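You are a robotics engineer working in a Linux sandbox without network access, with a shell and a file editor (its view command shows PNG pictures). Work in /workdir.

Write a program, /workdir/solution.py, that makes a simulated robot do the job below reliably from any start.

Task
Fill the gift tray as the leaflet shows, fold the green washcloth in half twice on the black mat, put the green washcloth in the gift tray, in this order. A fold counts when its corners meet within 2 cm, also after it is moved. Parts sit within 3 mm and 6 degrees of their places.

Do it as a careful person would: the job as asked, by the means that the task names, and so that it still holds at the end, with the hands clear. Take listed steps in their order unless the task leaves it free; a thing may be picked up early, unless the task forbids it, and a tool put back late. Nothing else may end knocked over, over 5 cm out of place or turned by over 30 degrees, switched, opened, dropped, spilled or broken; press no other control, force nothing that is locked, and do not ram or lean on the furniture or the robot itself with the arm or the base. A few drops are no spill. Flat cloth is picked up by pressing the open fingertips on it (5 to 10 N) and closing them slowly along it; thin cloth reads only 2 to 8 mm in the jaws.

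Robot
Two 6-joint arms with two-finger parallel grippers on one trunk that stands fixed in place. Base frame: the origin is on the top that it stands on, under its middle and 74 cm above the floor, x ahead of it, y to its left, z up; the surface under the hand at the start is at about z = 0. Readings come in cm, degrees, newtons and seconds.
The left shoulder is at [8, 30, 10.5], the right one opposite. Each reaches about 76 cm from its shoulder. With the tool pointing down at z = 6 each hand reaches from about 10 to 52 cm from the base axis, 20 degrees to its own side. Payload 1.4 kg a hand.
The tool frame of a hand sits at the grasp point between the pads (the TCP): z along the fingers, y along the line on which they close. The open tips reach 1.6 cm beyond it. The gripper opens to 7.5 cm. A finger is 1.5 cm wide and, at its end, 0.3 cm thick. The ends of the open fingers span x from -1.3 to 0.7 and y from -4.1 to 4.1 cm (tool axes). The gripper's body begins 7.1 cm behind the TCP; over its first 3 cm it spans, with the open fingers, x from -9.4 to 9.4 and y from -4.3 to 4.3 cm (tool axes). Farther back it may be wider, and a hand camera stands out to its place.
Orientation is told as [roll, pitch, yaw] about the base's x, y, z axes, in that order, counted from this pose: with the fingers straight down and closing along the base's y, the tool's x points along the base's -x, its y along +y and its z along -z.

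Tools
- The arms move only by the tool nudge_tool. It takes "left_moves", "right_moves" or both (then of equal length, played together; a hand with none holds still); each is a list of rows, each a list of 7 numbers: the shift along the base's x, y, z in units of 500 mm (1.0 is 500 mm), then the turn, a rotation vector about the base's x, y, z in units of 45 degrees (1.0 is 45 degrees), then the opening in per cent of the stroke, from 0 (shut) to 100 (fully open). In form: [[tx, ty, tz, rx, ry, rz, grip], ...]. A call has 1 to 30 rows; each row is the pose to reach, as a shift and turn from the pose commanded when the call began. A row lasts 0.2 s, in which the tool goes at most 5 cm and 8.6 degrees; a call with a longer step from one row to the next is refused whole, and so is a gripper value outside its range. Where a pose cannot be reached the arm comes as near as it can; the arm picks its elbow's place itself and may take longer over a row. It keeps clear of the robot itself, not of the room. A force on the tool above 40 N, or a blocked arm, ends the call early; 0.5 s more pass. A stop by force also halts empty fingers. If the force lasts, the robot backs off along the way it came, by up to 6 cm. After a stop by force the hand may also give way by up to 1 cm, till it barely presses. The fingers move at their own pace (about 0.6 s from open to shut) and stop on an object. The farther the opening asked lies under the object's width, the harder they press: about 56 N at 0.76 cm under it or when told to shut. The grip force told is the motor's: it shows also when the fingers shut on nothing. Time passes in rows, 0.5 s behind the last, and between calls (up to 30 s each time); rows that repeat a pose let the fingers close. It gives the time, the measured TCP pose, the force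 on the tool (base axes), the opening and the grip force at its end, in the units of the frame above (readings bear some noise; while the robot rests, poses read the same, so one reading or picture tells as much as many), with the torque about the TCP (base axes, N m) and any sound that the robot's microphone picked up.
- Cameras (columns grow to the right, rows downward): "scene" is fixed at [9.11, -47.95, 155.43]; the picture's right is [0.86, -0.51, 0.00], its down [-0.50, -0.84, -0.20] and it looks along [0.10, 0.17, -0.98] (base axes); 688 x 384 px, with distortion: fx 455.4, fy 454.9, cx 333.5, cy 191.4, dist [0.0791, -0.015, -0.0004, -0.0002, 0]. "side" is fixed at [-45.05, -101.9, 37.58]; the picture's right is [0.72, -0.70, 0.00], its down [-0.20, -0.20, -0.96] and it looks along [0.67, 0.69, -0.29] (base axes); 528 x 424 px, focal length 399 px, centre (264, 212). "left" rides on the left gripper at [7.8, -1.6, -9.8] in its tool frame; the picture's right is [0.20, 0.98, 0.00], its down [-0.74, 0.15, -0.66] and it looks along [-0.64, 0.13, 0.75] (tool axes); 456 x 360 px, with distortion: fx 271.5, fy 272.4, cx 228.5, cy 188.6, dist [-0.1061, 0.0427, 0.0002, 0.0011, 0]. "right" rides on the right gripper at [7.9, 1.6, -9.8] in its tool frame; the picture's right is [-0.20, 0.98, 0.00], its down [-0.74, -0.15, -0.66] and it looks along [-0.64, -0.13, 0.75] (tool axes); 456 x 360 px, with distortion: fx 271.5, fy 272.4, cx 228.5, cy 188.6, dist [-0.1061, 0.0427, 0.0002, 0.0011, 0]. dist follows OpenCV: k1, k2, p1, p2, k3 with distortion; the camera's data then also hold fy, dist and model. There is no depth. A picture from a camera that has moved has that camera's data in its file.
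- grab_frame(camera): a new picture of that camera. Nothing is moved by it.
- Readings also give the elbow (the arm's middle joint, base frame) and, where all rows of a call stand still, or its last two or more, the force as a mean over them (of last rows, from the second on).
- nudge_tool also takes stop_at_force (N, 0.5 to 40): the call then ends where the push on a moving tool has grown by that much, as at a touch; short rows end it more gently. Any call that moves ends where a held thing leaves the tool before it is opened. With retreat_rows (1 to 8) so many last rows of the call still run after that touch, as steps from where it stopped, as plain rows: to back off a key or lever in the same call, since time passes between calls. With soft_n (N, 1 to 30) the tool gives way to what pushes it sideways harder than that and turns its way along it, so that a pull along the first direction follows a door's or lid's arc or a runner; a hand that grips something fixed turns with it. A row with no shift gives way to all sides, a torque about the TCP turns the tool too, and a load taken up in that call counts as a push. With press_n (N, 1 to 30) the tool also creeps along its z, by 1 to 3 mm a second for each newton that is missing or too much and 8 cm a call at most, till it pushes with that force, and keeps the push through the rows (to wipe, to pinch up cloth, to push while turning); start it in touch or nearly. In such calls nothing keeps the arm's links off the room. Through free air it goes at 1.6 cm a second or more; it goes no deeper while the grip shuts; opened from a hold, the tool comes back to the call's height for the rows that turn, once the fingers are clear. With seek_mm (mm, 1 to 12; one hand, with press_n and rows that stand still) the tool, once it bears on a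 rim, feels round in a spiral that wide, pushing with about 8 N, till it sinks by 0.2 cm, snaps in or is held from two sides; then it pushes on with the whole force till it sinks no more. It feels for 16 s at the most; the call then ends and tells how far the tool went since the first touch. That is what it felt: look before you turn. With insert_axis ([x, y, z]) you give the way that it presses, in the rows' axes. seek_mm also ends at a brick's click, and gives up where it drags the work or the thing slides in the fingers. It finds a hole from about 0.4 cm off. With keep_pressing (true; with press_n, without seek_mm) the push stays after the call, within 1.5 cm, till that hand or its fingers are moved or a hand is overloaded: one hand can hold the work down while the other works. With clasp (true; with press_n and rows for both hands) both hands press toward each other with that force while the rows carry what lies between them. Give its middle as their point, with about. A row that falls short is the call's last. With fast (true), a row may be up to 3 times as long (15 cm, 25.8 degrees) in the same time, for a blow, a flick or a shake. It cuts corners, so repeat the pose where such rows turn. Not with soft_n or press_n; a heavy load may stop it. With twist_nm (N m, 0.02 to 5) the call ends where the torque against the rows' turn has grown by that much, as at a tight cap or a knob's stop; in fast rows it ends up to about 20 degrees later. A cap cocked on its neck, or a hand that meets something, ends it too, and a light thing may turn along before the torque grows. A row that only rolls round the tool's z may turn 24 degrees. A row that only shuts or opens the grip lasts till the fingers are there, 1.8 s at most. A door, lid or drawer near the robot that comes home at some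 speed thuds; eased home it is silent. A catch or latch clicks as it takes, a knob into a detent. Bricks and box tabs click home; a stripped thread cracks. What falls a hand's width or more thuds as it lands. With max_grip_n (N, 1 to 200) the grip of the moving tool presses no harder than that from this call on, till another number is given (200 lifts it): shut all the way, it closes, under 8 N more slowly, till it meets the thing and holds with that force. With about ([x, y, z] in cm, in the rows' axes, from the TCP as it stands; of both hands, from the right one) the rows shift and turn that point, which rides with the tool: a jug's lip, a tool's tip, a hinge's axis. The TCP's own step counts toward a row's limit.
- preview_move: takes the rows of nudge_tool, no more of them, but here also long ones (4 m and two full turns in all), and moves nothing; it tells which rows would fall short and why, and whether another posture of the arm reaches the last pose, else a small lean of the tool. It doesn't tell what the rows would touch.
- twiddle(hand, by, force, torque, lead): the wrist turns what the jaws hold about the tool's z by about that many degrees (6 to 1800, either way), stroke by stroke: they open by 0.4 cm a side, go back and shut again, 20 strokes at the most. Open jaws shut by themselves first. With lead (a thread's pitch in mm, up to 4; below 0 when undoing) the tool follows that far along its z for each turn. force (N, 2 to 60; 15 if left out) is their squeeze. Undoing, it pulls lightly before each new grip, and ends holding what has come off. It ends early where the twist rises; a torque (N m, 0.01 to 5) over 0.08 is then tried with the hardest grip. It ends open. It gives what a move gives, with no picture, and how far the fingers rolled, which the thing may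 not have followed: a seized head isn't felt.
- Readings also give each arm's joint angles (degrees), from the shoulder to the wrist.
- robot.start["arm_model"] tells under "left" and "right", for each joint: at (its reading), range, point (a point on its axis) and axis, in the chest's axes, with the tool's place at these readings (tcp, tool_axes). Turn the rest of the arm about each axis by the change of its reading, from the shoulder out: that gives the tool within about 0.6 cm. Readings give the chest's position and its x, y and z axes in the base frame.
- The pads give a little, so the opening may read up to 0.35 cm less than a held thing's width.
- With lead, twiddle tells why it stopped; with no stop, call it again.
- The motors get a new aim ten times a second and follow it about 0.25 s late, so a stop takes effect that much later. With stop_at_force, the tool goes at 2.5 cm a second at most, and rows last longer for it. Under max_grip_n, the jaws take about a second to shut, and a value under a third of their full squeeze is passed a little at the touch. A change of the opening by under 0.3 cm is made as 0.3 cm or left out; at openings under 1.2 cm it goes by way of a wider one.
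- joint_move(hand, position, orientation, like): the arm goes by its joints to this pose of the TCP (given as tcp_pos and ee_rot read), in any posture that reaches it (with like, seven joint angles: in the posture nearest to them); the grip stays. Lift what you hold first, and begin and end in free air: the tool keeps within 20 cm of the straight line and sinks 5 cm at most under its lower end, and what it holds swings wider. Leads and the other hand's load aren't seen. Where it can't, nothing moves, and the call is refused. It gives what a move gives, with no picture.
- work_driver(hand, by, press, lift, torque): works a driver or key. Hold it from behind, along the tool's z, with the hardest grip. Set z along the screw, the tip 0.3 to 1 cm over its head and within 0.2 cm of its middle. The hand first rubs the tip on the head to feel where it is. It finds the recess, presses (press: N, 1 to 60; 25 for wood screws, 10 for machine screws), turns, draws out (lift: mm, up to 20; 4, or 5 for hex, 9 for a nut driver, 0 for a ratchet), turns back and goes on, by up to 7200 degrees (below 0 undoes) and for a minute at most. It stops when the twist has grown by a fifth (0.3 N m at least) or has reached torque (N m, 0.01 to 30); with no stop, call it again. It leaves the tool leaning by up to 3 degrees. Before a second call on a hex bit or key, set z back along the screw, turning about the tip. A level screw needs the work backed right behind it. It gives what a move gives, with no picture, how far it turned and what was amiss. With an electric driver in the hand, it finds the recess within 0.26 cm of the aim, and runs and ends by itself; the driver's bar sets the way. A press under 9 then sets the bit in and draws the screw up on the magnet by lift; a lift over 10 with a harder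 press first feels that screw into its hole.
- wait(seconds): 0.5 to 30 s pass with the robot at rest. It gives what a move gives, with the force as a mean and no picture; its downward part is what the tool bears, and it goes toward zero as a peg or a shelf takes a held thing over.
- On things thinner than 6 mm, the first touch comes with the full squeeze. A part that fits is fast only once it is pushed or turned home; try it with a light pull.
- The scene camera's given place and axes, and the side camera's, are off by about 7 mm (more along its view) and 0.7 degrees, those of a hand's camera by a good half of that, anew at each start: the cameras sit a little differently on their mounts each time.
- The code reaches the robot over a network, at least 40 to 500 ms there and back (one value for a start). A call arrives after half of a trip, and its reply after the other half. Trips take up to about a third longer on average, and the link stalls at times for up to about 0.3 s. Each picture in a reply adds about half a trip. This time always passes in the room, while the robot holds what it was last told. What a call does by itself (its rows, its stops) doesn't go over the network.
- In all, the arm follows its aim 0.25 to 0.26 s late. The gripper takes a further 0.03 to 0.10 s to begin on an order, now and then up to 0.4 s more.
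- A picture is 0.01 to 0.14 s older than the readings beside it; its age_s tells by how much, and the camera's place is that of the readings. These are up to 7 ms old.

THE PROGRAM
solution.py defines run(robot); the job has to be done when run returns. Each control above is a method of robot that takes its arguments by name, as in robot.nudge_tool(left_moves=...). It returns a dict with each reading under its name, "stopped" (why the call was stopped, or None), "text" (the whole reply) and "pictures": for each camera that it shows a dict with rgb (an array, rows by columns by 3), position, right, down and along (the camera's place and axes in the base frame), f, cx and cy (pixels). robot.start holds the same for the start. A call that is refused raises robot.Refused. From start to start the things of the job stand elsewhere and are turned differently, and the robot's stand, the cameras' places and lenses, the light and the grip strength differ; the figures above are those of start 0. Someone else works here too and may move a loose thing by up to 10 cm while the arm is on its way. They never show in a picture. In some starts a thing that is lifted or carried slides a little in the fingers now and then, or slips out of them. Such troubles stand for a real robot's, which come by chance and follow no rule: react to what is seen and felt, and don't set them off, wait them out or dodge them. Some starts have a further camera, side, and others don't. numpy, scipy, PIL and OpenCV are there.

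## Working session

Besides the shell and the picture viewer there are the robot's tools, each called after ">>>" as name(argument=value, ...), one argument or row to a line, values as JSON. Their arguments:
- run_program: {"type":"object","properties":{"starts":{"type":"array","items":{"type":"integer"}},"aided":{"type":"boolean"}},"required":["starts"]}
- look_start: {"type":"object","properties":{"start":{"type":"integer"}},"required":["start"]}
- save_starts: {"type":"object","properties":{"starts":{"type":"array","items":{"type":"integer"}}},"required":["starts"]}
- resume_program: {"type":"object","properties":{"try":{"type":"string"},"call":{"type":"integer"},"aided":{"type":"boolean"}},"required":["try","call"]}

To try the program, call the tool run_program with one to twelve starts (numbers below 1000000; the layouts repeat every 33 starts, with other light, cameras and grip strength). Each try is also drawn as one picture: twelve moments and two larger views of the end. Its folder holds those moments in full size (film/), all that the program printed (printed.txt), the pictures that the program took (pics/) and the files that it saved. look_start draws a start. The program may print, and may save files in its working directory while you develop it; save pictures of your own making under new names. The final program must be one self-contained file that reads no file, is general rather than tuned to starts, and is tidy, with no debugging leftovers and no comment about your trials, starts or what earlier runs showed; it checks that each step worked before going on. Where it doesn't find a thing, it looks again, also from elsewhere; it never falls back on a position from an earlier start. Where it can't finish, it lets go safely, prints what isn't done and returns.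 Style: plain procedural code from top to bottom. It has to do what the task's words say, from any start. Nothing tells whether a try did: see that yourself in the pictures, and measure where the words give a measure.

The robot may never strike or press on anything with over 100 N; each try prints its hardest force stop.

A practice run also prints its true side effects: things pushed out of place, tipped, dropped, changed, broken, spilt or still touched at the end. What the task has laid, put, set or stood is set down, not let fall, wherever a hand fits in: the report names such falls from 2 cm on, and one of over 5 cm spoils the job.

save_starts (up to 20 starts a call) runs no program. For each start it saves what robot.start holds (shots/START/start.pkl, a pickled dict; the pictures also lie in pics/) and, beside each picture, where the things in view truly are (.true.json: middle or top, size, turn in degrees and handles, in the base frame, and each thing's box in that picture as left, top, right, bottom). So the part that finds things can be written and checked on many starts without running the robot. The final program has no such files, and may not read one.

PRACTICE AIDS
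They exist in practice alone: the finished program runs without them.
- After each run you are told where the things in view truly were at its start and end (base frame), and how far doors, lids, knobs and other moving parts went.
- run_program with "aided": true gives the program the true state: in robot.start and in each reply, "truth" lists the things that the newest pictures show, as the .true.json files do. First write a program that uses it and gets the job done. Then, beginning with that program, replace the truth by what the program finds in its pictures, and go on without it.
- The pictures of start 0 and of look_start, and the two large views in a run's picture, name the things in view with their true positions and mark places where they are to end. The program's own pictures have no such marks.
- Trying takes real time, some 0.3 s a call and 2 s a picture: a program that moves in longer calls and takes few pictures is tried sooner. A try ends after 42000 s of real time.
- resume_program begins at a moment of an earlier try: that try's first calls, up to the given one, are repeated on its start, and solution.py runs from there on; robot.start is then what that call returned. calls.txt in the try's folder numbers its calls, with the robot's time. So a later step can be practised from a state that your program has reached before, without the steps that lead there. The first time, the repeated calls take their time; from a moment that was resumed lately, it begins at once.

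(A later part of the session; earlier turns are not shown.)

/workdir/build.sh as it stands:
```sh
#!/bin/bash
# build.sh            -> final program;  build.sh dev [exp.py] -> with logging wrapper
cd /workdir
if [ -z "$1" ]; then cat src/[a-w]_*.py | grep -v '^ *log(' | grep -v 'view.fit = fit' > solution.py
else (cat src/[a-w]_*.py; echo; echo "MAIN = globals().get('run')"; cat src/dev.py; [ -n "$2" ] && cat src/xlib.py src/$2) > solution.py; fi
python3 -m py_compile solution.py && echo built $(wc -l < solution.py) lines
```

```bash
cd /workdir && cat src/a_core.py | sed -n 1,36p; sed -n 86,400p src/a_core.py; cat off.py; cat src/dev.py
```

```text
"""Fill the gift tray, fold the washcloth twice and lay it in the tray.

Lengths are in cm. A pose is a 4 x 4 matrix in the base frame. The arms' readings are
a few degrees off, so every hand picture of the tray or the mat refines a model of that
error, and all poses below are true poses unless they are called 'read'.
"""
from itertools import combinations, permutations, product
from types import SimpleNamespace

import cv2
import numpy as np
from scipy.spatial.transform import Rotation

# The robot.
SIDE = {'left': 1, 'right': -1}
UP = np.array([0.0, 0.0, 1.0])
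DOWN = [0, 0, -1]
FLAT = np.array([1.0, 1.0, 0.0])
POINTING_DOWN = np.diag([-1.0, 1.0, -1.0])
SHOULDER_RADIUS, UPPER_ARM, FOREARM, WRIST_LINK = 2.0, 26.4, 25.23, 7.46
WRIST_CENTRE = np.array([-4.4, 0.0, -16.5])
JOINT_LOW = np.radians([-140, -80, 14, -84, -80, -113])
JOINT_HIGH = np.radians([140, 110, 152, 84, 80, 113])
ELBOW_OFFSET = np.radians(13.75)
OPEN = 7.5
TIP = 1.4
FINGER_ENDS = np.array([[-0.7, 0.0, TIP], [0.7, 0.0, TIP]])
REACH = 68
TABLE_BACK = -9
MAST_RADIUS = 4.8
FOOT_SIZE = np.array([7.5, 20.5, 4.0])

# The things of the job.
TRAY_SIZE = np.array([24.4, 28.4, 2.8])
TRAY_WALL = 0.6
STRIP_EDGE = -6.4

# Hue and its spread (degrees), least and greatest saturation, least brightness.
COLOURS = {'glass': (15, 17, 0.2, 2, 0.12), 'wood': (31, 6, 0.32, 2, 0.12),
           'cloth': (135, 45, 0.13, 2, 0.12), 'blue': (212, 14, 0.3, 2, 0.2),
           'purple': (265, 20, 0.25, 2, 0.2), 'pink': (339, 18, 0.2, 2, 0.25),
           'cream': (48, 18, 0.075, 0.3, 0.26)}

# The hand's lean as it takes a fallen part, and as it lets that part rock onto its foot.
RIGHTING_LEANS = 45, -33

# How far from its middle an end of a fallen part is judged, and how uneven a foot looks at most.
PLAIN_FOOT = {'glass': (2.0, 0.52), 'blue': (0.9, 0.12), 'purple': (0.9, 0.12),
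              'cream': (0.9, 0.055), 'pink': (0.9, 0.12)}

# A grasp that costs more than this has too little room for comfort.
TIGHT = 100

# A part whose place is known better than this is sure; any other is worth a closer look.
SURE = 1.2

# What the pictures refine: name -> how far off it may be at first (cm and radians).
ARM_DOUBT = [1.0, 0.5, 0.5] + list(np.radians([0.4, 1.0, 0.6, 0.8, 0.6, 2.7, 2.2, 2.7]))
MOUNT_DOUBT = [0.4, 0.4, 0.4] + list(np.radians([0.6] * 3))
FIXED_DOUBT = [0.8, 0.8, 0.8] + list(np.radians([0.8] * 3))
PLACE_DOUBT = [2.5, 2.5, np.radians(4)]
DOUBT = {'left': ARM_DOUBT, 'right': ARM_DOUBT,
         'left camera': MOUNT_DOUBT, 'right camera': MOUNT_DOUBT,
         'scene camera': FIXED_DOUBT, 'side camera': FIXED_DOUBT,
         'tray': PLACE_DOUBT, 'mat': PLACE_DOUBT}
PLAY = [0.12, 0.12, 0.12] + list(np.radians([0.3] * 3))
SLOT = {name: np.arange(end - len(DOUBT[name]), end)
        for name, end in zip(DOUBT, np.cumsum([len(d) for d in DOUBT.values()]))}

state = SimpleNamespace()


class GiveUp(Exception):
    """A step cannot be finished."""


def changed(thing, **changes):
    return SimpleNamespace(**{**vars(thing), **changes})


# ---------------------------------------------------------------- poses and kinematics

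def norm(vectors):
    return np.linalg.norm(vectors, axis=-1)


def unit(vectors):
    return vectors / np.maximum(norm(vectors)[..., None], 1e-9)


def make_pose(position, rotation):
    shape = np.broadcast_shapes(np.shape(position)[:-1], np.shape(rotation)[:-2])
    pose = np.zeros(shape + (4, 4))
    pose[..., :3, :3], pose[..., :3, 3], pose[..., 3, 3] = rotation, position, 1.0
    return pose


def translation(shift):
    return make_pose(shift, np.eye(3))


def small_pose(six):
    return make_pose(six[:3], cv2.Rodrigues(np.array(six[3:], float))[0])


def flat_pose(place):
    return small_pose([place[0], place[1], 0.0, 0.0, 0.0, place[2]])


def tool_pose(position, yaw=0.0, lean=0.0):
    """The hand faces along yaw, camera behind; lean tips the fingers forward (degrees)."""
    angles = np.stack(np.broadcast_arrays(yaw, np.negative(lean)), -1)
    turn = Rotation.from_euler('ZY', angles, degrees=True).as_matrix()
    return make_pose(position, turn @ POINTING_DOWN)


def shifted(pose, shift):
    return make_pose(pose[..., :3, 3] + shift, pose[..., :3, :3])


def apply(pose, points):
    return np.asarray(points) @ np.swapaxes(pose[..., :3, :3], -1, -2) + (
        pose[:3, 3] if pose.ndim == 2 else pose[..., None, :3, 3])


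def yaw_of(direction):
    return np.degrees(np.arctan2(direction[..., 1], direction[..., 0]))


def turn_between(first, second):
    """Rotation vector in degrees that takes the first pose to the second."""
    turn = second[..., :3, :3] @ np.swapaxes(first[..., :3, :3], -1, -2)
    return Rotation.from_matrix(turn).as_rotvec(degrees=True)


def arm_plane(swing):
    """The outward and the sideways direction of an arm that is swung by this angle."""
    zero = np.zeros_like(swing)
    return (np.stack([np.cos(swing), np.sin(swing), zero], -1),
            np.stack([-np.sin(swing), np.cos(swing), zero], -1))


def along_yaw(yaw):
    return arm_plane(np.radians(yaw))[0]


def tilted(outward, angle):
    return outward * np.sin(angle)[..., None] + UP * np.cos(angle)[..., None]


def joints_of(hand, pose):
    """Swing, shoulder, elbow, wrist pitch, wrist yaw and roll; the elbow is 0 out of reach."""
    tool_x, tool_z = pose[..., :3, 0], pose[..., :3, 2]
    wrist = pose[..., :3, 3] + pose[..., :3, :3] @ WRIST_CENTRE - state.base[hand]
    swing = np.arctan2(wrist[..., 1], wrist[..., 0])
    outward, sideways = arm_plane(swing)
    pitch = np.arctan2((tool_z * outward).sum(-1), tool_z[..., 2]) % (2 * np.pi)
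    out = (wrist * outward).sum(-1) - SHOULDER_RADIUS - WRIST_LINK * np.sin(pitch)
    high = wrist[..., 2] - WRIST_LINK * np.cos(pitch)
    cosine = (out ** 2 + high ** 2 - UPPER_ARM ** 2 - FOREARM ** 2) / (2 * UPPER_ARM * FOREARM)
    elbow = np.arccos(np.clip(cosine, -1, 1))
    shoulder = np.arctan2(out, high) - np.arctan2(FOREARM * np.sin(elbow),
                                                  UPPER_ARM + FOREARM * np.cos(elbow))
    unrolled = tilted(outward, pitch + np.pi / 2)
    roll = np.arctan2((tool_x * np.cross(tool_z, unrolled)).sum(-1), (tool_x * unrolled).sum(-1))
    return np.stack([swing, shoulder, elbow, pitch - shoulder - elbow - ELBOW_OFFSET,
                     np.arcsin(np.clip((tool_z * sideways).sum(-1), -1, 1)), roll], -1)


def arm_points(hand, joints):
    """Shoulder, elbow, wrist pitch axis and wrist centre."""
    outward = arm_plane(joints[..., 0])[0]
    forearm = joints[..., 1] + joints[..., 2]
    shoulder = state.base[hand] + SHOULDER_RADIUS * outward
    elbow = shoulder + UPPER_ARM * tilted(outward, joints[..., 1])
    wrist = elbow + FOREARM * tilted(outward, forearm)
    return shoulder, elbow, wrist, wrist + WRIST_LINK * tilted(
        outward, forearm + joints[..., 3] + ELBOW_OFFSET)


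def pose_from(hand, joints):
    outward, sideways = arm_plane(joints[..., 0])
    pitch = joints[..., 1:4].sum(-1) + ELBOW_OFFSET
    yaw, roll = joints[..., 4:5], joints[..., 5:6]
    tool_z = tilted(outward, pitch) * np.cos(yaw) + sideways * np.sin(yaw)
    unrolled = tilted(outward, pitch + np.pi / 2)
    tool_x = unrolled * np.cos(roll) + np.cross(tool_z, unrolled) * np.sin(roll)
    rotation = np.stack([tool_x, np.cross(tool_z, tool_x), tool_z], -1)
    return make_pose(arm_points(hand, joints)[3] - rotation @ WRIST_CENTRE, rotation)


def stand_error(hand, error):
    """The first five of an arm's errors shift and tilt its stand; the rest offset its joints."""
    foot = translation(state.base[hand] * FLAT)
    return foot @ small_pose(np.r_[error[:5], 0.0]) @ np.linalg.inv(foot)


def true_from_read(hand, read, error):
    return stand_error(hand, error) @ pose_from(hand, joints_of(hand, read) + error[5:])


def read_joints(hand, pose):
    error = known(hand)
    return joints_of(hand, np.linalg.inv(stand_error(hand, error)) @ pose) - error[5:]


def reachable(hand, pose):
    joints = read_joints(hand, pose)
    return ((joints > JOINT_LOW) & (joints < JOINT_HIGH)).all(-1)


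def known(name):
    return state.estimate[SLOT[name]]


def read_pose(hand):
    angles = state.reading[hand + '_ee_rot']
    turn = Rotation.from_euler('xyz', angles, degrees=True).as_matrix()
    return make_pose(state.reading[hand + '_tcp_pos'], turn @ POINTING_DOWN)


def hand_pose(hand):
    return true_from_read(hand, read_pose(hand), known(hand))


def finger_gap(hand):
    return state.reading[hand + '_finger_gap']


# offline helpers: loads the sources into one namespace
import glob,pickle,sys,time
from mont import montage,lab,start
for f in sorted(glob.glob('/workdir/src/[a-z]_*.py')): exec(compile(open(f).read(),f,'exec'))
np.set_printoptions(precision=2,suppress=True,linewidth=200)
def fake(st): start_up(SimpleNamespace(start=st))
def draw(view,outl=(),scale=1,hid=True):
    im=np.clip(view.rgb[...,::-1],0,255).astype(np.uint8).copy()
    if hid:
        c,_=cv2.findContours(view.hidden,cv2.RETR_LIST,cv2.CHAIN_APPROX_NONE); cv2.drawContours(im,c,-1,(255,0,255),1)
    im=cv2.resize(im,None,fx=scale,fy=scale,interpolation=cv2.INTER_CUBIC)
    for P in outl:
        for a in (pixels_of(view,P)+.5)*scale-.5:
            if abs(a).max()<5000: cv2.circle(im,(int(a[0]*16),int(a[1]*16)),14,(0,255,255),-1,cv2.LINE_AA,4)
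    return im
def fixtures(view):
    T,M=flat_pose(known('tray')),flat_pose(known('mat'))
    return [placed(T,tray_outline(apply(np.linalg.inv(T),view.pose[:3,3])))[:,0],placed(M,box_edge(MAT_SIZE,apply(np.linalg.inv(M),view.pose[:3,3]),BRIGHTER))[:,0]]
# ======================= development wrapper (not part of the final program)
import os, pickle, builtins, traceback, time as _time
np.set_printoptions(precision=2, suppress=True, linewidth=220)
_out = open('out.txt', 'w')
def cloth_truth():
    t = true('green washcloth')
    if not t: return ''
    c = np.array(t[0]['own_corners']); d = np.linalg.norm(c[:, None, :2] - c[:, :2], axis=2)
    return 'TRUE %s f1 %.1f %.1f all %.1f' % (c.tolist(), d[0, 3], d[1, 2], d.max())
def log(*a): builtins.print(*a, file=_out, flush=True)
def print(*a, **k): log('PRINT', *a); builtins.print(*a, **k)
START = int(os.getcwd().split('start')[-1].split('_')[0]) if 'start' in os.getcwd() else 0
LOG = []; TRUTH = {}; TAG = ['']
def true(name): return TRUTH.get(name, [])
def snapshot(): return {k: pickle.loads(pickle.dumps(v)) for k, v in vars(state).items() if k not in ('robot', 'gains', 'reading', 'views')}
class Spy:
    def __init__(s, robot):
        s.robot = robot; s.start = robot.start; s.n = 0; s.last = s.lean(robot.start); s.see(robot.start)
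        LOG.append(dict(kind='start', start={k: v for k, v in robot.start.items()}))
    def lean(s, r): return {k: v for k, v in r.items() if k not in ('pictures', 'truth', 'text', 'arm_model')}
    def see(s, r):
        if r.get('truth'):
            for n in {t['name'] for t in r['truth']}: TRUTH[n] = [t for t in r['truth'] if t['name'] == n]
    def __getattr__(s, name):
        if name == 'Refused': return s.robot.Refused
        def call(**k):
            t = _time.time(); r = getattr(s.robot, name)(**k); s.n += 1; s.see(r)
            if name == 'grab_frame':
                import inspect
                who = '<'.join(f.function for f in inspect.stack(0)[1:5] if f.function not in ('look', 'call'))
                LOG.append(dict(kind='pic', n=s.n, cam=k['camera'], tag=TAG[0], who=who, pic=r['pictures'][k['camera']], truth=r.get('truth'), r=s.last, state=snapshot()))
                log(f"#{s.n} pic {k['camera']} {who}")
            elif name != 'preview_move':
                s.last = s.lean(r); hs = [h for h in SIDE if h + '_moves' in k] or list(SIDE)
                extra = r["text"].split("chest axes")[-1].split("]]", 1)[-1].replace("\n", " ").strip()[:260]
                n = len(k.get(hs[0] + '_moves', []))
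                LOG.append(dict(kind='move', n=s.n, args=k, r=s.last, extra=extra))
                log(f"#{s.n} t={r['time_s']} {n}r {_time.time()-t:.0f}s", {a: b for a, b in k.items() if 'moves' not in a} or '', *[f"| {h[0]} {r[h+'_tcp_pos']} {r[h+'_ee_rot']} F{r[h+'_force']} g{r[h+'_finger_gap']}" for h in hs], r['stopped'] or '', extra)
            return r
        return call
def run(robot):
    try: MAIN(Spy(robot))
    except Exception: log(traceback.format_exc()); builtins.print('EXC', traceback.format_exc()[-300:])
    finally: pickle.dump(LOG, open('log.pkl', 'wb'))
def TRUE_MAT(): return np.array([29.8, 1.5 + 30 * (START % 33 in (13, 19, 24)), 0])
def dev_look(hand): look(hand); return ''
```

```bash
cd /workdir && cat src/c_motion.py src/e_survey.py src/w_run.py
```

```text
# ---------------------------------------------------------------- keeping clear

def hand_balls(hand, opening):
    """The hand as balls (x, y, z, radius) in the tool's frame."""
    balls = []
    for z, back, thick in ((1.6, -0.6, 0.3), (0.4, -1.5, 0.5), (-0.8, -2.4, 0.7), (-2, -3.3, 1.0),
                           (-3.4, -5.2, 1.5), (-4.8, -9.4, 2.1), (-7, -9.4, 2.2)):
        for x in np.linspace(back, 0.8, int(2.5 - back / 1.5)):
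            balls += [[x, side * (opening / 2 + y), z, 0] for side in (1, -1) for y in (0, thick)]
    balls += [[x, y, -7.6, 1.3] for x in (-8, -4.4, -1) for y in (-4, 0, 4)]
    balls += [[-4.4, 0, z, 3.3] for z in (-10, -13, -16.5)]
    camera = state.mount[hand][:3, 3]
    balls += [[*point, 0.7] for point in np.linspace([-1, 0, -11], camera, 4, endpoint=False)]
    return np.array(balls + [[*camera, 1.9]])


def to_post(points, foot, radius, height, axis=UP):
    along = (points - foot) @ axis
    out = norm(points - foot - along[..., None] * axis) - radius
    above = abs(along - height / 2) - height / 2
    return np.hypot(out.clip(0), above.clip(0)) + np.minimum(np.maximum(out, above), 0)


def to_box(points, pose, size):
    beyond = abs((points - pose[:3, 3]) @ pose[:3, :3]) - np.asarray(size) / 2
    return norm(np.maximum(beyond, 0)) + np.minimum(beyond.max(-1), 0)


def to_rod(points, first, last, radius):
    along = (last - first)[..., None, :]
    offset = points - first[..., None, :]
    share = np.clip((offset * along).sum(-1) / (along ** 2).sum(-1), 0, 1)
    return norm(offset - share[..., None] * along) - radius


def to_things(points, skip=()):
    """The distance from these points to the nearest thing around, other than those skipped."""
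    away = [to_post(points, np.zeros(3), MAST_RADIUS, 150)]
    away += [to_post(points, part.foot, SIZES[part.kind][0],
                     SIZES[part.kind][1] + WICK * (part.kind in CANDLES), part.axis)
             for part in state.parts if not any(part is other for other in skip)]
    boxes = {name: to_box(points, *box) for name, box in obstacles().items()}
    boxes['tray'] = np.maximum(boxes['tray'], -to_box(points, *bay_box()))
    return np.min(away + [distances for name, distances in boxes.items() if name not in skip], 0)


def clearance(hand, poses, opening, skip=(), load=None):
    """The least distance from the arm, and from what it holds, to the things around."""
    joints = joints_of(hand, poses)
    shoulder, elbow, wrist, centre = arm_points(hand, joints)
    balls = hand_balls(hand, opening)
    if load is not None:
        balls = np.vstack([balls, load])
    pitch = joints[..., 1:4].sum(-1) + ELBOW_OFFSET
    motor = centre + 6.5 * tilted(arm_plane(joints[..., 0])[0], pitch - np.pi / 2)
    arm = np.stack([motor, wrist, (2 * wrist + elbow) / 3, (wrist + 2 * elbow) / 3], -2)
    own = apply(poses, balls[:, :3])
    around = to_things(np.concatenate([own, arm], -2), skip) - np.r_[balls[:, 3], [4.2] * 4]
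    itself = np.minimum(to_rod(own, shoulder, elbow, 4.0),
                        to_post(own, state.base[hand] * FLAT, 5.0, 13))
    return np.minimum(around.min(-1), (itself - balls[:, 3]).min(-1))


def bay_box():
    """The free room over the floor of the tray's bay."""
    return flat_pose(known('tray')) @ translation(BAY_CENTRE), BAY_SIZE


def obstacles():
    boxes = {'tray': (shifted(flat_pose(known('tray')), UP * TRAY_SIZE[2] / 2), TRAY_SIZE)}
    for hand, base in state.base.items():
        boxes[hand + ' foot'] = translation(base * FLAT), FOOT_SIZE
    if state.leaflet is not None:
        for name, size in (('leaflet', LEAFLET_SIZE), ('prop', PROP_SIZE)):
            boxes[name] = state.leaflet @ translation(size * [0.5, 0, -0.5] + 0.5 * UP), size
    return boxes


# ---------------------------------------------------------------- moving

def between(first, last, count):
    """Evenly spaced poses after the first, up to the last."""
    shares = np.arange(1, count + 1)[:, None] / count
    turns = Rotation.from_rotvec(shares * turn_between(first, last), degrees=True).as_matrix()
    return make_pose(first[:3, 3] + shares * (last[:3, 3] - first[:3, 3]), turns @ first[:3, :3])


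def eased(hand, poses):
    """The poses, tipped outward or inward by as little as brings them within reach."""
    poses = np.array(poses)
    leans = np.radians(sorted(np.arange(-30, 70), key=abs))
    for k in np.flatnonzero(~reachable(hand, poses)):
        sideways = arm_plane(joints_of(hand, poses[k])[0])[1]
        turns = Rotation.from_rotvec(-leans[:, None] * sideways).as_matrix()
        options = make_pose(poses[k, :3, 3], turns @ poses[k, :3, :3])
        poses[k] = options[reachable(hand, options).argmax()]
    return poses


def follow(paths, step=3.5):
    """Moves the hands together through their lists of poses; returns why it stopped, if so."""
    reads = {hand: np.array([read_pose(hand), *pose_from(hand, read_joints(hand, np.array(path)))])
             for hand, path in paths.items()}
    sizes = np.max([np.maximum(norm(np.diff(read[:, :3, 3], axis=0)) / step,
                               norm(turn_between(read[:-1], read[1:])) / 7.5)
                    for read in reads.values()], 0)
    counts = np.maximum(np.ceil(sizes), 1).astype(int)
    dense = {hand: np.concatenate([read[:1], *map(between, read, read[1:], counts)])
             for hand, read in reads.items()}
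    for first in range(0, counts.sum(), 30):
        rows = {hand: rows_for(poses[first], poses[first + 1:first + 31], state.opening[hand])
                for hand, poses in dense.items()}
        if nudge(rows):
            break
    return state.reading['stopped']


def rows_for(origin, poses, openings):
    grips = np.clip(np.broadcast_to(openings, len(poses)) / OPEN * 100, 0, 100)
    shifts = poses[:, :3, 3] - origin[:3, 3]
    return np.column_stack([shifts / 50, turn_between(origin, poses) / 45, grips])


def still_rows(openings):
    return rows_for(np.eye(4), translation(np.zeros((len(openings), 3))), openings)


def nudge(rows, **options):
    moves = {hand + '_moves': np.round(table, 5).tolist() for hand, table in rows.items()}
    state.reading = state.robot.nudge_tool(**moves, **options)
    return state.reading['stopped']


def grip(hands, openings, **options):
    """Works the fingers through these openings while the hands stand still."""
    state.opening.update({hand: openings[-1] for hand in hands})
    return nudge({hand: still_rows(openings) for hand in hands}, **options)


def press_down(hands, force, rows, **options):
    """Lets the hands sink till they bear with this force, for the time of so many rows."""
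    return nudge({hand: still_rows([state.opening[hand]] * rows) for hand in hands},
                 press_n=force, insert_axis=DOWN, **options)


def settle(goals, within):
    """Makes up for the joints' sag and friction till the hands are this near to their goals."""
    for _ in range(3):
        off = {hand: [goal] for hand, goal in goals.items()
               if norm(hand_pose(hand)[:3, 3] - goal[:3, 3]) > within
               or norm(turn_between(hand_pose(hand), goal)) > 1}
        if not off:
            break
        follow(off)


def aim(view, pose):
    """The goal that brings the hand to a pose that was measured in its latest picture."""
    return hand_pose(view.camera) @ np.linalg.inv(tool_in(view)) @ pose


def swing_path(hand, first, last, height):
    """Up to this height, round the arm's base with the arm drawn in, and down to the last pose."""
    raised = eased(hand, [shifted(end, UP * max(height - end[2, 3], 0)) for end in (first, last)])
    joints = joints_of(hand, raised)
    offsets = raised[:, :3, 3] - state.base[hand]
    polar = np.column_stack([np.hypot(offsets[:, 0], offsets[:, 1]),
                             np.arctan2(offsets[:, 1], offsets[:, 0]), raised[:, 2, 3]])
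    radius, angle, level = np.linspace(*polar, 61).T
    radius = radius.min() + (radius - radius.min()) ** 3 / max(np.ptp(radius), 0.01) ** 2
    places = state.base[hand] * FLAT + radius[:, None] * arm_plane(angle)[0] + level[:, None] * UP
    across = make_pose(places, pose_from(hand, np.linspace(*joints, 61))[:, :3, :3])
    legs = [np.concatenate([[first], between(first, raised[0], 15)]), across,
            np.concatenate([raised[1:], between(raised[1], last, 15)])]
    return [eased(hand, leg) for leg in legs]


def thinned(leg):
    """As few of a fine path's poses as make rows of a brisk length."""
    lengths = np.maximum(norm(np.diff(leg[:, :3, 3], axis=0)) / 3.0,
                         norm(turn_between(leg[:-1], leg[1:])) / 6.3)
    gone = np.r_[0, np.cumsum(lengths)]
    marks = np.linspace(0, gone[-1], int(np.ceil(gone[-1] - 0.02)) + 1)[1:]
    return list(leg[abs(gone - marks[:, None]).argmin(1)])


def plan_travel(hand, goal, lowest, load):
    """A way to the goal at the lowest height that keeps clear of everything."""
    here, opening = hand_pose(hand), state.opening[hand]
    ends = clearance(hand, np.array([here, goal]), opening, load=load)
    needs = min(ends[0] - 0.3, 1.0), min(ends.min() + 1.0, 1.8), min(ends[1] - 0.3, 1.0)
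    best_room, best = -np.inf, None
    for height in np.arange(max(min(here[2, 3], goal[2, 3], 25), lowest), 26, 1.5):
        legs = swing_path(hand, here, goal, height)
        room = min(clearance(hand, leg, opening, load=load).min() - need
                   for leg, need in zip(legs, needs))
        if room > best_room + 0.05:
            best_room, best = room, legs
        if room >= 0:
            break
    up, across, down = (thinned(leg) for leg in best)
    return up + up[-1:] + across + (across[-1:] if down else []) + down + [goal]


def travel(goals, opening=None, load=None):
    """Takes one or both hands through free air to their goals, or till the load slips out."""
    if opening is not None:
        state.opening.update({hand: opening for hand in goals})
    for lowest in (0, 18):
        paths = {hand: plan_travel(hand, goal, lowest, load) for hand, goal in goals.items()}
        length = max(len(path) for path in paths.values())
        stopped = follow({hand: path + path[-1:] * (length - len(path))
                          for hand, path in paths.items()})
        if not stopped or load is not None and 'held' in stopped:
            return
    raise GiveUp("something is in the arm's way")


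def heading(hand, point):
    """Yaw in degrees of the way from the arm's base to the point."""
    return yaw_of(point - state.base[hand])


# ---------------------------------------------------------------- looking round

def in_tray(point):
    return bool(to_box(point, *obstacles()['tray']) < 0.5)


def tray_yaw():
    return np.degrees(known('tray')[2])


def look_from(hand, pose):
    """Takes the open hand to this pose, or near it, and returns its picture."""
    travel({hand: eased(hand, [pose])[0]}, OPEN)
    view = look(hand)
    view.registered = register(view)
    return view


def find_tray_and_mat():
    views = [make_view(camera, picture) for camera, picture in state.reading['pictures'].items()]
    for view in views:
        if view.camera in SIDE:
            register_fingers(view)
    views = [view for view in views if view.camera == 'scene']
    for yaw in (45, -30, 0, None):
        places = find_patch(views, 'wood', TRAY_SIZE), find_patch(views, 'cloth', CLOTH_SIZE)
        if all(place is not None for place in places):
            state.estimate[SLOT['tray']], state.estimate[SLOT['mat']] = places
            register(views[0])
            return
        if yaw is None:
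            raise GiveUp('the tray or the washcloth is not to be seen')
        travel({hand: tool_pose(state.base[hand] + 22 * along_yaw(yaw * side) + 6 * UP,
                                yaw * side, 15) for hand, side in SIDE.items()})
        views = [look('scene')] + [look(hand) for hand in SIDE] + views[1:]


def read_leaflet(view):
    """Finds the leaflet by its drawing of the tray from above; returns the candles, far to near."""
    sheet = small_pose([0, 0, 0, 0, -LEAFLET_SLOPE, 0])
    ring = np.array([[x, y, 0] for x in (-1, 0, 1) for y in (-1, 0, 1) if x or y])
    marks = np.vstack([RECESSES * FLAT, ring * [10, 8, 0] + [0, 4, 0], ring * [14.2, 16.2, 0]])
    marks = apply(sheet, DRAWING_CENTRE + DRAWING_SCALE * marks)
    wood, *colours = (cv2.GaussianBlur(paint(view, name), (0, 0), 2) * (1 - view.hidden)
                      for name in ('wood',) + CANDLES)
    places = on_tray(nearby(np.array([35.0, 0, 0]), 25, 141))
    best_score, sure = 1.0, False
    for turn in known('tray')[2] + np.radians(np.arange(-10, 11, 5)):
        pixels = pixels_of(view, places[:, None] + apply(flat_pose([0, 0, turn]), marks))
        discs, brown = sample(np.dstack(colours), pixels[:, :4]), sample(wood, pixels[:, 4:])
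        for ranks in permutations(range(4)):
            matches = discs[:, range(4), ranks]
            scores = brown[:, :8].mean(1) - brown[:, 8:].mean(1) + matches.mean(1)
            best = scores.argmax()
            if scores[best] > best_score:
                best_score, sure = scores[best], np.sort(matches[best])[1] > 0.3
                order, place = [CANDLES[rank] for rank in ranks], np.r_[places[best, :2], turn]
    if not sure:
        return None
    drawing, into_camera = sheet @ translation(DRAWING_CENTRE), np.linalg.inv(view.pose)
    outline = placed(drawing, box_edge(DRAWING_SCALE * TRAY_SIZE * FLAT, UP, LESS_BROWN))
    fit = fit_outline(view, lambda values: placed(into_camera @ flat_pose(values), outline),
                      place, np.diag(np.square(PLACE_DOUBT)), (8, 5, 3, 2))
    state.leaflet = flat_pose(fit.values) @ sheet
    return order


def study_tray():
    """Calibrates the right hand over the tray and reads the leaflet behind it."""
    order = None
    looks = [([-4, -3, 13], 35, 5), ([-3, -7, 14], -5, 18), ([0, -3, 12], -45, 8),
             ([2, -7, 15], 5, 22), ([-6, -9, 13], -10, 15), ([3, -3, 13], -20, 25)]
    for count, (place, yaw, lean) in enumerate(looks):
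        view = look_from('right', tool_pose(on_tray(place), tray_yaw() + yaw, lean))
        if view.registered:
            order = order or read_leaflet(view)
        if order and count >= 2:
            return order
    raise GiveUp('the leaflet cannot be read')


def vantage(spot, turn=0.0, back=0.0):
    """A pose from which the right hand's camera sees this spot well; a near one, from the side."""
    yaw = heading('right', spot)
    distance = norm((spot - state.base['right'])[:2])
    place = state.base['right'] * FLAT + (np.clip(distance - 4, 19, 53) - back) * along_yaw(yaw)
    return tool_pose(place + 13 * UP, yaw + turn + np.interp(distance, [13, 16], [70, 0]),
                     np.interp(distance, [15, 25, 45, 60], [-12, 0, 5, 25]))


def beside_tray(spot, left=-9, right=-44):
    return spot[0] > TABLE_BACK and right < from_tray(spot)[1] < left


def ring_spots(first):
    """Spots on rings round the right arm, from this angle on."""
    rings = [radius * along_yaw(np.arange(first, 131, min(24, 800 / radius))[::way])
             for radius, way in ((34, -1), (17, 1), (50, -1), (62, 1))]
    return np.vstack(rings) + state.base['right'] * FLAT


def loose_parts(kind):
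    return [part for part in state.parts if part.kind == kind and part.loose and part.blur < SURE]


def search(kinds, near=None):
    """Looks round till parts of all these kinds have been seen from close by."""
    spots = [spot for spot in ring_spots(-130) if beside_tray(spot)]
    spots += [spot for spot in ring_spots(-121) if beside_tray(spot, 15)]
    if near is not None:
        spots = [near, on_tray(BAY_CENTRE)] + sorted(spots, key=lambda spot: norm(spot - near))
    visited = []
    while True:
        missing = [kind for kind in kinds if len(loose_parts(kind)) < kinds.count(kind)]
        hints = [part.foot for part in state.parts if part.kind in missing and part.blur >= SURE
                 and beside_tray(part.foot, 15)
                 and all(norm(part.foot - spot) > 3 for spot in visited)]
        if not missing or not spots:
            return not missing
        visited.append(hints[0] if hints else spots.pop(0))
        poses = eased('right', [vantage(visited[-1], turn, back)
                                for turn, back in ((0, 0), (0, 2.5), (25, 0), (-25, 0))])
        room = np.minimum(clearance('right', poses, OPEN), 2.5)
        if room.max() > 1.0:
            view = look_from('right', poses[room.argmax()])
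            notice(view)
            if near is not None and in_tray(visited[-1]) and not loose_parts(missing[0]):
                notice_in_bay(view, missing[0])


# ---------------------------------------------------------------- the job

def clear_hands():
    """Sets down whatever a hand still holds, and takes both hands back to where they began."""
    for hand in SIDE:
        if state.opening[hand] == 0:
            if finger_gap(hand) > 0.12:
                press_down([hand], 5, 30)
            grip([hand], [min(finger_gap(hand) + 1.5, OPEN)] * 2)
            follow({hand: eased(hand, [backed_off(hand_pose(hand), 7)])}, step=2)
    for hand in sorted(SIDE, key=at_rest):
        travel({hand: state.home[hand]}, OPEN)


def run(robot):
    start_up(robot)
    to_do = ['fill the gift tray', 'fold the washcloth', 'fold it again', 'put it in the tray']
    try:
        find_tray_and_mat()
        fill_tray()
        to_do.pop(0)
        corners = first_fold(see_cloth(on_mat(CORNER_SIGNS * CLOTH_SIZE / 2 + UP * MAT_SIZE[2]), 1))
        to_do.pop(0)
        corners = second_fold(corners)
        to_do.pop(0)
        put_in_tray(corners)
        print('Done: the tray is filled and the folded washcloth lies in it.')
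    except (GiveUp, robot.Refused) as reason:
        print(f'Not done: {", ".join(to_do)} ({reason}).')
    try:
        clear_hands()
    except (GiveUp, robot.Refused) as reason:
        print(f'Not done: clear the hands ({reason}).')
```

```bash
cd /workdir && cat src/d_find.py; cat src/x10.py
```

```text
# ---------------------------------------------------------------- finding things

def paint(view, name):
    """How much each pixel has the colour of this thing, from 0 to 1."""
    middle, spread, palest, deepest, darkest = COLOURS[name]
    hue, saturation, value = np.moveaxis(view.hsv, -1, 0)
    margins = [(spread - abs((hue - middle + 180) % 360 - 180)) / 4, (value - darkest) / 0.06,
               2.5 * (saturation / palest - 1), (deepest - saturation) / 0.06]
    return np.clip(np.min(margins, 0) + 0.5, 0, 1).astype(np.float32)


def grid_of(ahead, left):
    return np.stack(np.meshgrid(ahead, left, 0.0, indexing='ij'), -1)[:, :, 0]


def table_grid(step):
    return grid_of(np.arange(TABLE_BACK, 80, step), np.arange(-100, 90, step))


def find_patch(views, name, size):
    """Where a rectangle of this colour and size most likely lies: x, y and turn."""
    grid, steps = table_grid(0.5) + UP * size[2], np.arange(-25, 25.1, 0.5)
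    seen = np.max([sample(paint(view, name) * (1 - view.hidden), pixels_of(view, grid))
                   for view in views], 0)
    best_score, best = 0.0, None
    for turn in np.radians(np.arange(-20, 21, 4)):
        offsets = apply(flat_pose([0, 0, -turn]), grid_of(steps, steps))
        beyond = (abs(offsets) - size / 2)[..., :2].max(-1)
        inside, around = beyond < 0, (beyond > 0) & (beyond < 3)
        score = cv2.filter2D(seen, -1, inside / inside.sum() - 0.5 * around / around.sum(),
                             borderType=cv2.BORDER_CONSTANT) - 0.1 * abs(turn)
        if score.max() > best_score:
            best_score, best = score.max(), np.r_[grid.reshape(-1, 3)[score.argmax(), :2], turn]
    return best if best_score > 0.3 else None


def box_corners(pose, size):
    signs = np.array([[x, y, z] for x in (-1, 1) for y in (-1, 1) for z in (-1, 1)])
    return apply(pose, signs * np.asarray(size) / 2)


def covered_by(view, points, margin=0):
    mask = np.zeros_like(view.hidden)
    seen = apply(np.linalg.inv(view.pose), points)
    if (seen[:, 2] > 1).any():
        cover(mask, view, np.maximum(seen, [-np.inf, -np.inf, 1]), margin)
    return mask


def silhouette(kind, foot, axis, eye, count, sunk=0.0, whole_rim=False):
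    """Points round a part's outline as seen from the eye, with the outline's direction and
    the direction out of it. Feet may be given for many places at once."""
    radius, height = SIZES[kind]
    along = ((eye - foot) @ axis)[..., None]
    radial = eye - foot - along * axis
    towards = unit(radial + 1e-6)
    sideways = np.cross(axis, towards)
    graze = np.arccos(np.minimum(radius / norm(radial)[..., None], 0.999))
    shares = np.linspace(-1, 1, 2 * count + 1)[1::2]
    pieces, wall = [], (height - sunk) * (0.35 if kind == 'glass' and abs(axis[2]) > 0.1 else 1.0)
    for level, end, facing in ((sunk, -1, along < 0), (height, 1, along > height)):
        angles = np.where(facing, np.pi + shares * (np.pi - graze), shares * graze)
        pieces.append((angles, np.full(count, level), np.full(count, end)))
    if whole_rim:
        pieces.append((shares * graze, np.full(count, height), np.full(count, 1e-3)))
    rungs = sunk + wall * (shares[::2] + 1) / 2
    pieces += [(side * graze + 0 * rungs, rungs, 0 * rungs) for side in (1, -1)]
    angles, levels, ends = (np.concatenate(column, -1)[..., None] for column in zip(*pieces))
    outward = np.cos(angles) * towards[..., None, :] + np.sin(angles) * sideways[..., None, :]
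    radii = radius - ROUNDING * (kind == 'glass') * (ends > 0)
    return (foot[..., None, :] + radii * outward + levels * axis,
            np.where(ends == 0, axis, np.cross(axis, outward)), outward + ends * axis)


def part_hull(part, spare=0.0):
    radius, height = SIZES[part.kind]
    first = unit(np.cross(part.axis, [0.3, 0.9, 0.1]))
    angles = np.linspace(0, 2 * np.pi, 12, endpoint=False)[:, None]
    ring = np.cos(angles) * first + np.sin(angles) * np.cross(part.axis, first)
    ring = ring * (1.02 * radius + spare)
    return np.vstack([part.foot + ring + level * part.axis for level in (-spare, height + spare)])


def without(view, parts):
    """The view with these parts counted as hiding what lies behind them."""
    masks = [view.hidden] + [covered_by(view, part_hull(part, 0.1), 2) for part in parts]
    return changed(view, hidden=np.max(masks, 0))


def evidence_of(view, kind):
    """The picture as two layers: this kind's colour, and where that colour says anything."""
    own = paint(view, kind)
    tray = covered_by(view, box_corners(*obstacles()['tray']), 2)
    unclear = view.hidden | tray * (paint(view, 'wood') > 0.2)
    if state.leaflet is not None:
        sheet = apply(state.leaflet, (CORNER_SIGNS + [1, 0, 0]) * LEAFLET_SIZE / 2)
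        unclear = unclear | covered_by(view, sheet)
    others = np.max([paint(view, other) for other in SIZES if other not in (kind, 'cream')], 0)
    clear = (1 - unclear) * (1 - np.maximum(others, 0.7 * view.glare) * (1 - own))
    return np.dstack([own * clear, clear]).astype(np.float32)


def likeness(view, evidence, kind, feet, axis):
    """How well a part at each of these places explains the picture, and how much of it shows."""
    rim = silhouette(kind, feet, axis, view.pose[:3, 3], 8)[0]
    middle = feet[:, None] + axis * SIZES[kind][1] / 2
    rings = (middle + scale * (rim - middle) for scale in (0.4, 0.85, 1.2, 1.5))
    core, inner, close, outer = (sample(evidence, pixels_of(view, ring)).mean(1) for ring in rings)
    (inside, shown), (outside, shown_outside) = (core + 2 * inner).T / 3, (close + outer).T / 2
    return inside / (shown + 0.1) - outside / (shown_outside + 0.05), shown


def nearby(foot, reach, count=9):
    steps = np.linspace(-reach, reach, count)
    return foot + np.stack(np.meshgrid(steps, steps, 0.0), -1).reshape(-1, 3)


def blur_of(view, foot):
    """How far off a place on the table may be that is read from this view."""
    offset = view.pose[:3, 3] - foot
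    return 0.1 + 0.012 * (offset ** 2).sum(-1) / np.maximum(offset[..., 2] - 3, 1)


def upright(kind, foot, blur):
    return SimpleNamespace(kind=kind, foot=foot, axis=UP, blur=blur, share=0.0,
                           loose=True, fallen=False)


def lying(view, kind, middle, axis):
    """A fallen part; until its ends are told apart, its top is taken to face the arm."""
    part = upright(kind, middle - axis * SIZES[kind][1] / 2, blur_of(view, middle))
    return top_toward(changed(part, axis=axis, fallen=True), state.base['right'] - middle)


def middle_of(part):
    return part.foot + part.axis * SIZES[part.kind][1] / 2


def apart(first, second):
    return norm((middle_of(first) - middle_of(second))[:2])


def same_place(part, others):
    return [other for other in others if apart(part, other) < 3.8]


def top_toward(part, direction):
    """A fallen part, with that end taken for its top which points this way."""
    if not part.fallen or part.axis @ direction > 0:
        return part
    return changed(part, foot=2 * middle_of(part) - part.foot, axis=-part.axis)


def resting_ways(doubt, fallen=False):
    if fallen:
        return np.diag([doubt, doubt, 0.3, 0, 0, 0.15 * doubt])[[0, 1, 2, 5]]
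    return np.diag([doubt, doubt, 0.3, 0.015, 0.015, 0])[:5]


def standing_parts(view, evidence, kind):
    """The upright parts of this kind on the table; only those with a part's outline are sure."""
    feet = table_grid(1.0).reshape(-1, 3)
    feet = feet[(norm((feet - state.base['right'])[:, :2]) < REACH)
                & (to_box(feet, *obstacles()['tray']) > 1.5)]
    middles = feet + UP * SIZES[kind][1] / 2
    feet = feet[sample(evidence, pixels_of(view, middles[:, None]))[:, 0, 0] > 0.1]
    scores = likeness(view, evidence, kind, feet, UP)[0] if len(feet) else np.zeros(0)
    found = []
    while scores.max(initial=0) > 0.4:
        close = nearby(feet[scores.argmax()], 1.0)
        fine, shown = likeness(view, evidence, kind, close, UP)
        best = fine > fine.max() - 0.02
        foot = close[best].mean(0)
        blur = blur_of(view, foot) * (0.9 / max(min(shown[best].mean(), fine.max(), 0.9), 0.1)) ** 2
        if fine.max() > 0.65 and shown[best].mean() > 0.55 and blur < 2.5:
            part = upright(kind, foot, blur)
            seen = fit_part(view, part, resting_ways(0.3 + blur / 2)) if blur < SURE else None
            found.append(changed(part, share=seen.share) if seen
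                         else changed(part, blur=max(blur, SURE)))
        scores[norm(feet - foot) < 4.5] = 0
    return found


def fallen_parts(view, evidence, kind, standing):
    """The parts of this kind that plainly lie on their side, on the table or in the tray's bay."""
    radius, height = SIZES[kind]
    spots = table_grid(1.0).reshape(-1, 3)
    in_bay = to_box(spots, *bay_box()) < -1.5
    middles = spots + UP * (radius + BAY_CENTRE[2] * in_bay[:, None])
    likely = ((sample(evidence, pixels_of(view, middles[:, None]))[:, 0, 0] > 0.5)
              & (in_bay | (to_box(spots, *obstacles()['tray']) > 1.5))
              & (blur_of(view, spots) < 0.75))
    for part in standing:
        likely &= (part.share < 0.85) | (norm(spots - part.foot) > 3.8)
    middles, axes = middles[likely], along_yaw(np.arange(0, 180, 15))
    scores = np.array([likeness(view, evidence, kind, middles - axis * height / 2, axis)[0]
                       for axis in axes if len(middles)])
    found = []
    while scores.max(initial=0) > 0.55:
        close = norm(middles - middles[scores.max(0).argmax()]) < 4.5
        guesses = [lying(view, kind, middles[row.argmax()], axis)
                   for axis, row in zip(axes, scores * close) if row.max() > scores.max() - 0.12]
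        fits = [fit_part(view, guess, resting_ways(0.7, True)) for guess in guesses]
        fits = [part for part in fits if part and part.share > 0.7
                and np.min(likeness(view, evidence, kind, part.foot[None], part.axis)) > 0.7]
        found += sorted(fits, key=lambda part: part.share)[-1:]
        scores[:, close] = 0
    return found


def parts_in(view, evidence, kind):
    """The parts of this kind, each standing or lying as its outline fits better."""
    standing = standing_parts(view, evidence, kind)
    fallen = [part for part in fallen_parts(view, evidence, kind, standing)
              if all(part.share > other.share + 0.1 for other in same_place(part, standing))]
    return fallen + [part for part in standing if not same_place(part, fallen)]


def forget(part):
    state.parts = [other for other in state.parts if other is not part]


def remember(part):
    """Lists the part in place of whatever was thought to be there."""
    for other in same_place(part, state.parts):
        if other.loose:
            forget(other)
    state.parts.append(part)


def notice(view):
    """Brings the list of loose parts up to date with this picture."""
    for kind in SIZES:
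        evidence = evidence_of(view, kind)
        for part in [part for part in state.parts if part.kind == kind and part.loose]:
            if blur_of(view, part.foot) < 1.5:
                scores, shown = likeness(view, evidence, kind, nearby(part.foot, 2.0), part.axis)
                if scores.max() < 0.3 and np.median(shown) > 0.7:
                    forget(part)
        for new in parts_in(view, evidence, kind):
            same = same_place(new, state.parts)
            if not same:
                state.parts.append(new)
            elif same[0].kind == kind and same[0].loose and (
                    new.blur < same[0].blur or apart(same[0], new) > 3 * new.blur
                    or new.blur < SURE and new.fallen != same[0].fallen):
                vars(same[0]).update(vars(top_toward(new, same[0].axis) if same[0].fallen else new))


def notice_in_bay(view, kind):
    """Looks for a part on the bay's floor by its outline, as a glass has the wood's colour."""
    feet = on_tray(BAY_CENTRE + nearby(np.zeros(3), 6, 3))
    fits = [fit_part(view, upright(kind, foot, 0.3), resting_ways(2.0)) for foot in feet]
    evidence = evidence_of(view, kind)
    for part in sorted(filter(None, fits), key=lambda part: part.share):
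        coloured = likeness(view, evidence, kind, part.foot[None], UP)[0][0] > 0.5
        on_floor = to_box(part.foot, *bay_box()) < -1.5 and abs(part.foot[2] - BAY_CENTRE[2]) < 0.8
        if on_floor and (coloured or kind == 'glass'):
            remember(part)


def with_true_top(view, part):
    """A fallen part with its ends told apart, if the picture allows that.

    A foot is plain, while a top shows a wick or a glinting inner wall.
    """
    to_eye = unit(view.pose[:3, 3] - middle_of(part))
    part, (reach, plainness) = top_toward(part, to_eye), PLAIN_FOOT[part.kind]
    offsets = np.linspace(-reach, reach, 41)
    line = part.foot + (SIZES[part.kind][1] + np.linspace(0.05, 0.4, 8))[:, None] * part.axis
    strip = line + offsets[:, None, None] * unit(np.cross(part.axis, to_eye))
    pixels = pixels_of(view, strip)
    screened = to_things(np.linspace(view.pose[:3, 3], strip[::10, 0], 40)).min() < 0.3
    if part.axis @ to_eye < 0.45 or screened or not in_sight(view, pixels).all():
        return None
    colours = sample(cv2.GaussianBlur(view.rgb, (0, 0), 0.7), pixels).mean(1)
    uneven = np.ptp(colours - np.vander(offsets, 2) @ np.polyfit(offsets, colours, 1), axis=0).max()
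    log('uneven', part.kind, '%.3f of %.2f' % (uneven / colours.mean(), plainness), 'facing %.2f' % (part.axis @ to_eye))
    return part if uneven > plainness * colours.mean() else top_toward(part, -part.axis)


def colourful(view):
    """The picture as brightness, redness and yellowness, with shadows played down."""
    red, green, blue = np.moveaxis(view.rgb, -1, 0)
    grey = (red + green + blue) / 3
    gain = 150 / (cv2.GaussianBlur(grey, (0, 0), 1) + 20)
    return np.dstack([0.3 * grey, gain * (red - green), gain * (green - blue)])


def fit_part(view, part, ways, sunk=0.0):
    """The part as its outline in this picture shows it, or None if the outline is not there.

    Each of the ways is a shift and a turn about its top by which the part may well be off.
    """
    into_camera = np.linalg.inv(view.pose)
    height = SIZES[part.kind][1]

    def place(values):
        axis = small_pose(values @ ways)[:3, :3] @ part.axis
        return part.foot + height * (part.axis - axis) + values @ ways[:, :3], axis

    def outline_with(tints):
        def outline_for(values):
            rows = silhouette(part.kind, *place(values), view.pose[:3, 3], 30, sunk,
                              part.kind == 'glass' and not part.fallen)
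            return placed(into_camera, np.stack([*rows, np.broadcast_to(tints, rows[0].shape)], 1))
        return outline_for

    image = colourful(view)
    soft = cv2.GaussianBlur(image, (0, 0), 1.2)
    plain, zero = outline_with(BRIGHTER), np.zeros(len(ways))
    draws = np.random.default_rng(0).normal(size=(3000, len(ways)))
    values = zero
    for spread in (1.2, 0.3):
        pixels, across = in_picture(view, plain(values))
        effect = np.stack([project(view, plain(values + step)[:, 0]) - pixels
                           for step in 0.01 * np.eye(len(ways))], -1)
        tried = pixels + np.moveaxis(effect @ draws.T * spread / 0.01, -1, 0)
        steps = sample(soft, tried + 1.5 * across) - sample(soft, tried - 1.5 * across)
        counts = in_sight(view, tried) & ((steps[..., 1] < 0) | (part.kind != 'glass'))
        scores = (np.minimum(norm(steps) / 15, 1) * counts).sum(1)
        options = values + spread * draws
        values = options[(scores - (options ** 2).sum(1)).argmax()]
    pixels, across = in_picture(view, plain(values))
    tints = unit(sample(soft, pixels + 2.5 * across) - sample(soft, pixels - 2.5 * across))
    fit = fit_outline(view, outline_with(tints), zero, np.eye(len(ways)), (2.5, 2, 2),
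                      image=image, start=values)
    if fit.count < 30 or fit.share < 0.6:
        return None
    foot, axis = place(fit.values)
    return changed(part, foot=foot, axis=axis, share=fit.share)


# topple parts on purpose, photograph them, then let the real code stand them up (top end known from the toppling)
rng = np.random.default_rng(START)
TOP = [None]
_grasps_of, _lay_aside, _with_true_top = grasps_of, lay_aside, with_true_top
def tag(): TAG[0] = 'TOP %s %.2f %.2f' % (TOP[1], *TOP[0][:2]) if TOP[0] is not None else ''
def with_true_top(view, part):
    told = _with_true_top(view, part)
    log('told', 'none' if told is None else 'RIGHT' if told.axis @ TOP[0] > 0 else 'WRONG')
    return told and top_toward(told, TOP[0])
def lay_aside(held):
    sign = np.sign(moved(held, hand_pose('right')).axis @ TOP[0])
    _lay_aside(held)
    TOP[0] = sign * state.parts[-1].axis if state.parts[-1].fallen else TOP[0]
    tag()
def topple(kind):
    global grasps_of
    for L, l in rng.permutation([(45, -28), (45, -28), (-25, 47)]):
        def grasps_of(part, turn):
            yaws = np.arange(-100, 101, 10)
            return tool_pose(part.foot + UP * GRIP_HEIGHT[part.kind], heading('right', part.foot) + yaws, L), (yaws / 80) ** 2
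        parts = sorted(loose_parts(kind), key=lambda p: best_grasp(p)[1])
        held = take(parts[0], 0) if best_grasp(parts[0])[1] < 5 else None
        grasps_of = _grasps_of
        if held is None: continue
        for _ in range(600):
            spot = on_tray([rng.uniform(-25, 25), -17.5 - abs(rng.normal(0, 9)), 0])
            pose = tool_pose(np.zeros(3), heading('right', spot) + rng.uniform(-105, 105), l)
            hull = apply(pose, part_hull(held)); pose = shifted(pose, spot - np.r_[hull[:, :2].mean(0), hull[:, 2].min()])
            if beside_tray(spot, -9, -40) and min(room_at(pose[None], held)[0], clearance('right', pose[None], 0, load=load_of(held))[0] + 0.5) > 1.3: break
        follow({'right': eased('right', [shifted(hand_pose('right'), 6 * UP)])}, step=2)
        travel({'right': shifted(pose, 4 * UP)}, load=load_of(held))
        if not holds(held): let_go_of(held); return None
        follow({'right': [shifted(pose, 1.5 * UP)]}, step=1.2); lower(2.0)
        part = moved(held, hand_pose('right')); let_go_of(held)
        axis = unit(part.axis * [1, 1, 0]); r, h = SIZES[kind]
        return changed(part, axis=axis, foot=spot + r * UP - axis * h / 2, fallen=True, blur=0.5)
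def MAIN(robot):
    start_up(robot); find_tray_and_mat(); order = study_tray(); search(['glass'] * 4 + order)
    for kind in ('glass', CANDLES[START % 4], 'glass', CANDLES[(START + 2) % 4]):
        wanted = [kind] * (4 if kind == 'glass' else 1)
        TOP[:] = [None, kind]; tag(); search(wanted)
        part = topple(kind)
        log('TOPPLED', kind, part and (middle_of(part), part.axis))
        if part is None: continue
        TOP[0] = part.axis; tag(); remember(part); near = middle_of(part) * [1, 1, 0]
        travel({'right': eased('right', [vantage(near)])[0]}, OPEN)
        forget(part)
        for k in range(6):
            search(wanted, near); fallen = [p for p in loose_parts(kind) if p.fallen]
            log('FALLEN', [(middle_of(p), p.axis, p.share) for p in fallen], len(loose_parts(kind)))
            if not fallen: break
            if best_grasp(fallen[0])[1] == np.inf: log('NO ROOM'); break
            held = take(fallen[0], [0, 40, -40][k % 3]); log('took', kind, held is not None)
            if held is not None: lay_aside(held)
            near = hand_pose('right')[:3, 3] * [1, 1, 0]
        now = true('votive glass' if kind == 'glass' else kind + ' votive candle')
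        log('RESULT', kind, k, [(t['centre'], t['tilt']) for t in now])
        if any(t['tilt'] > 20 for t in now): break
    TAG[0] = ''; clear_hands()
```

```bash
cd /workdir && cat src/x9.py; ./build.sh dev x9.py
```

```text
built 2204 lines
```

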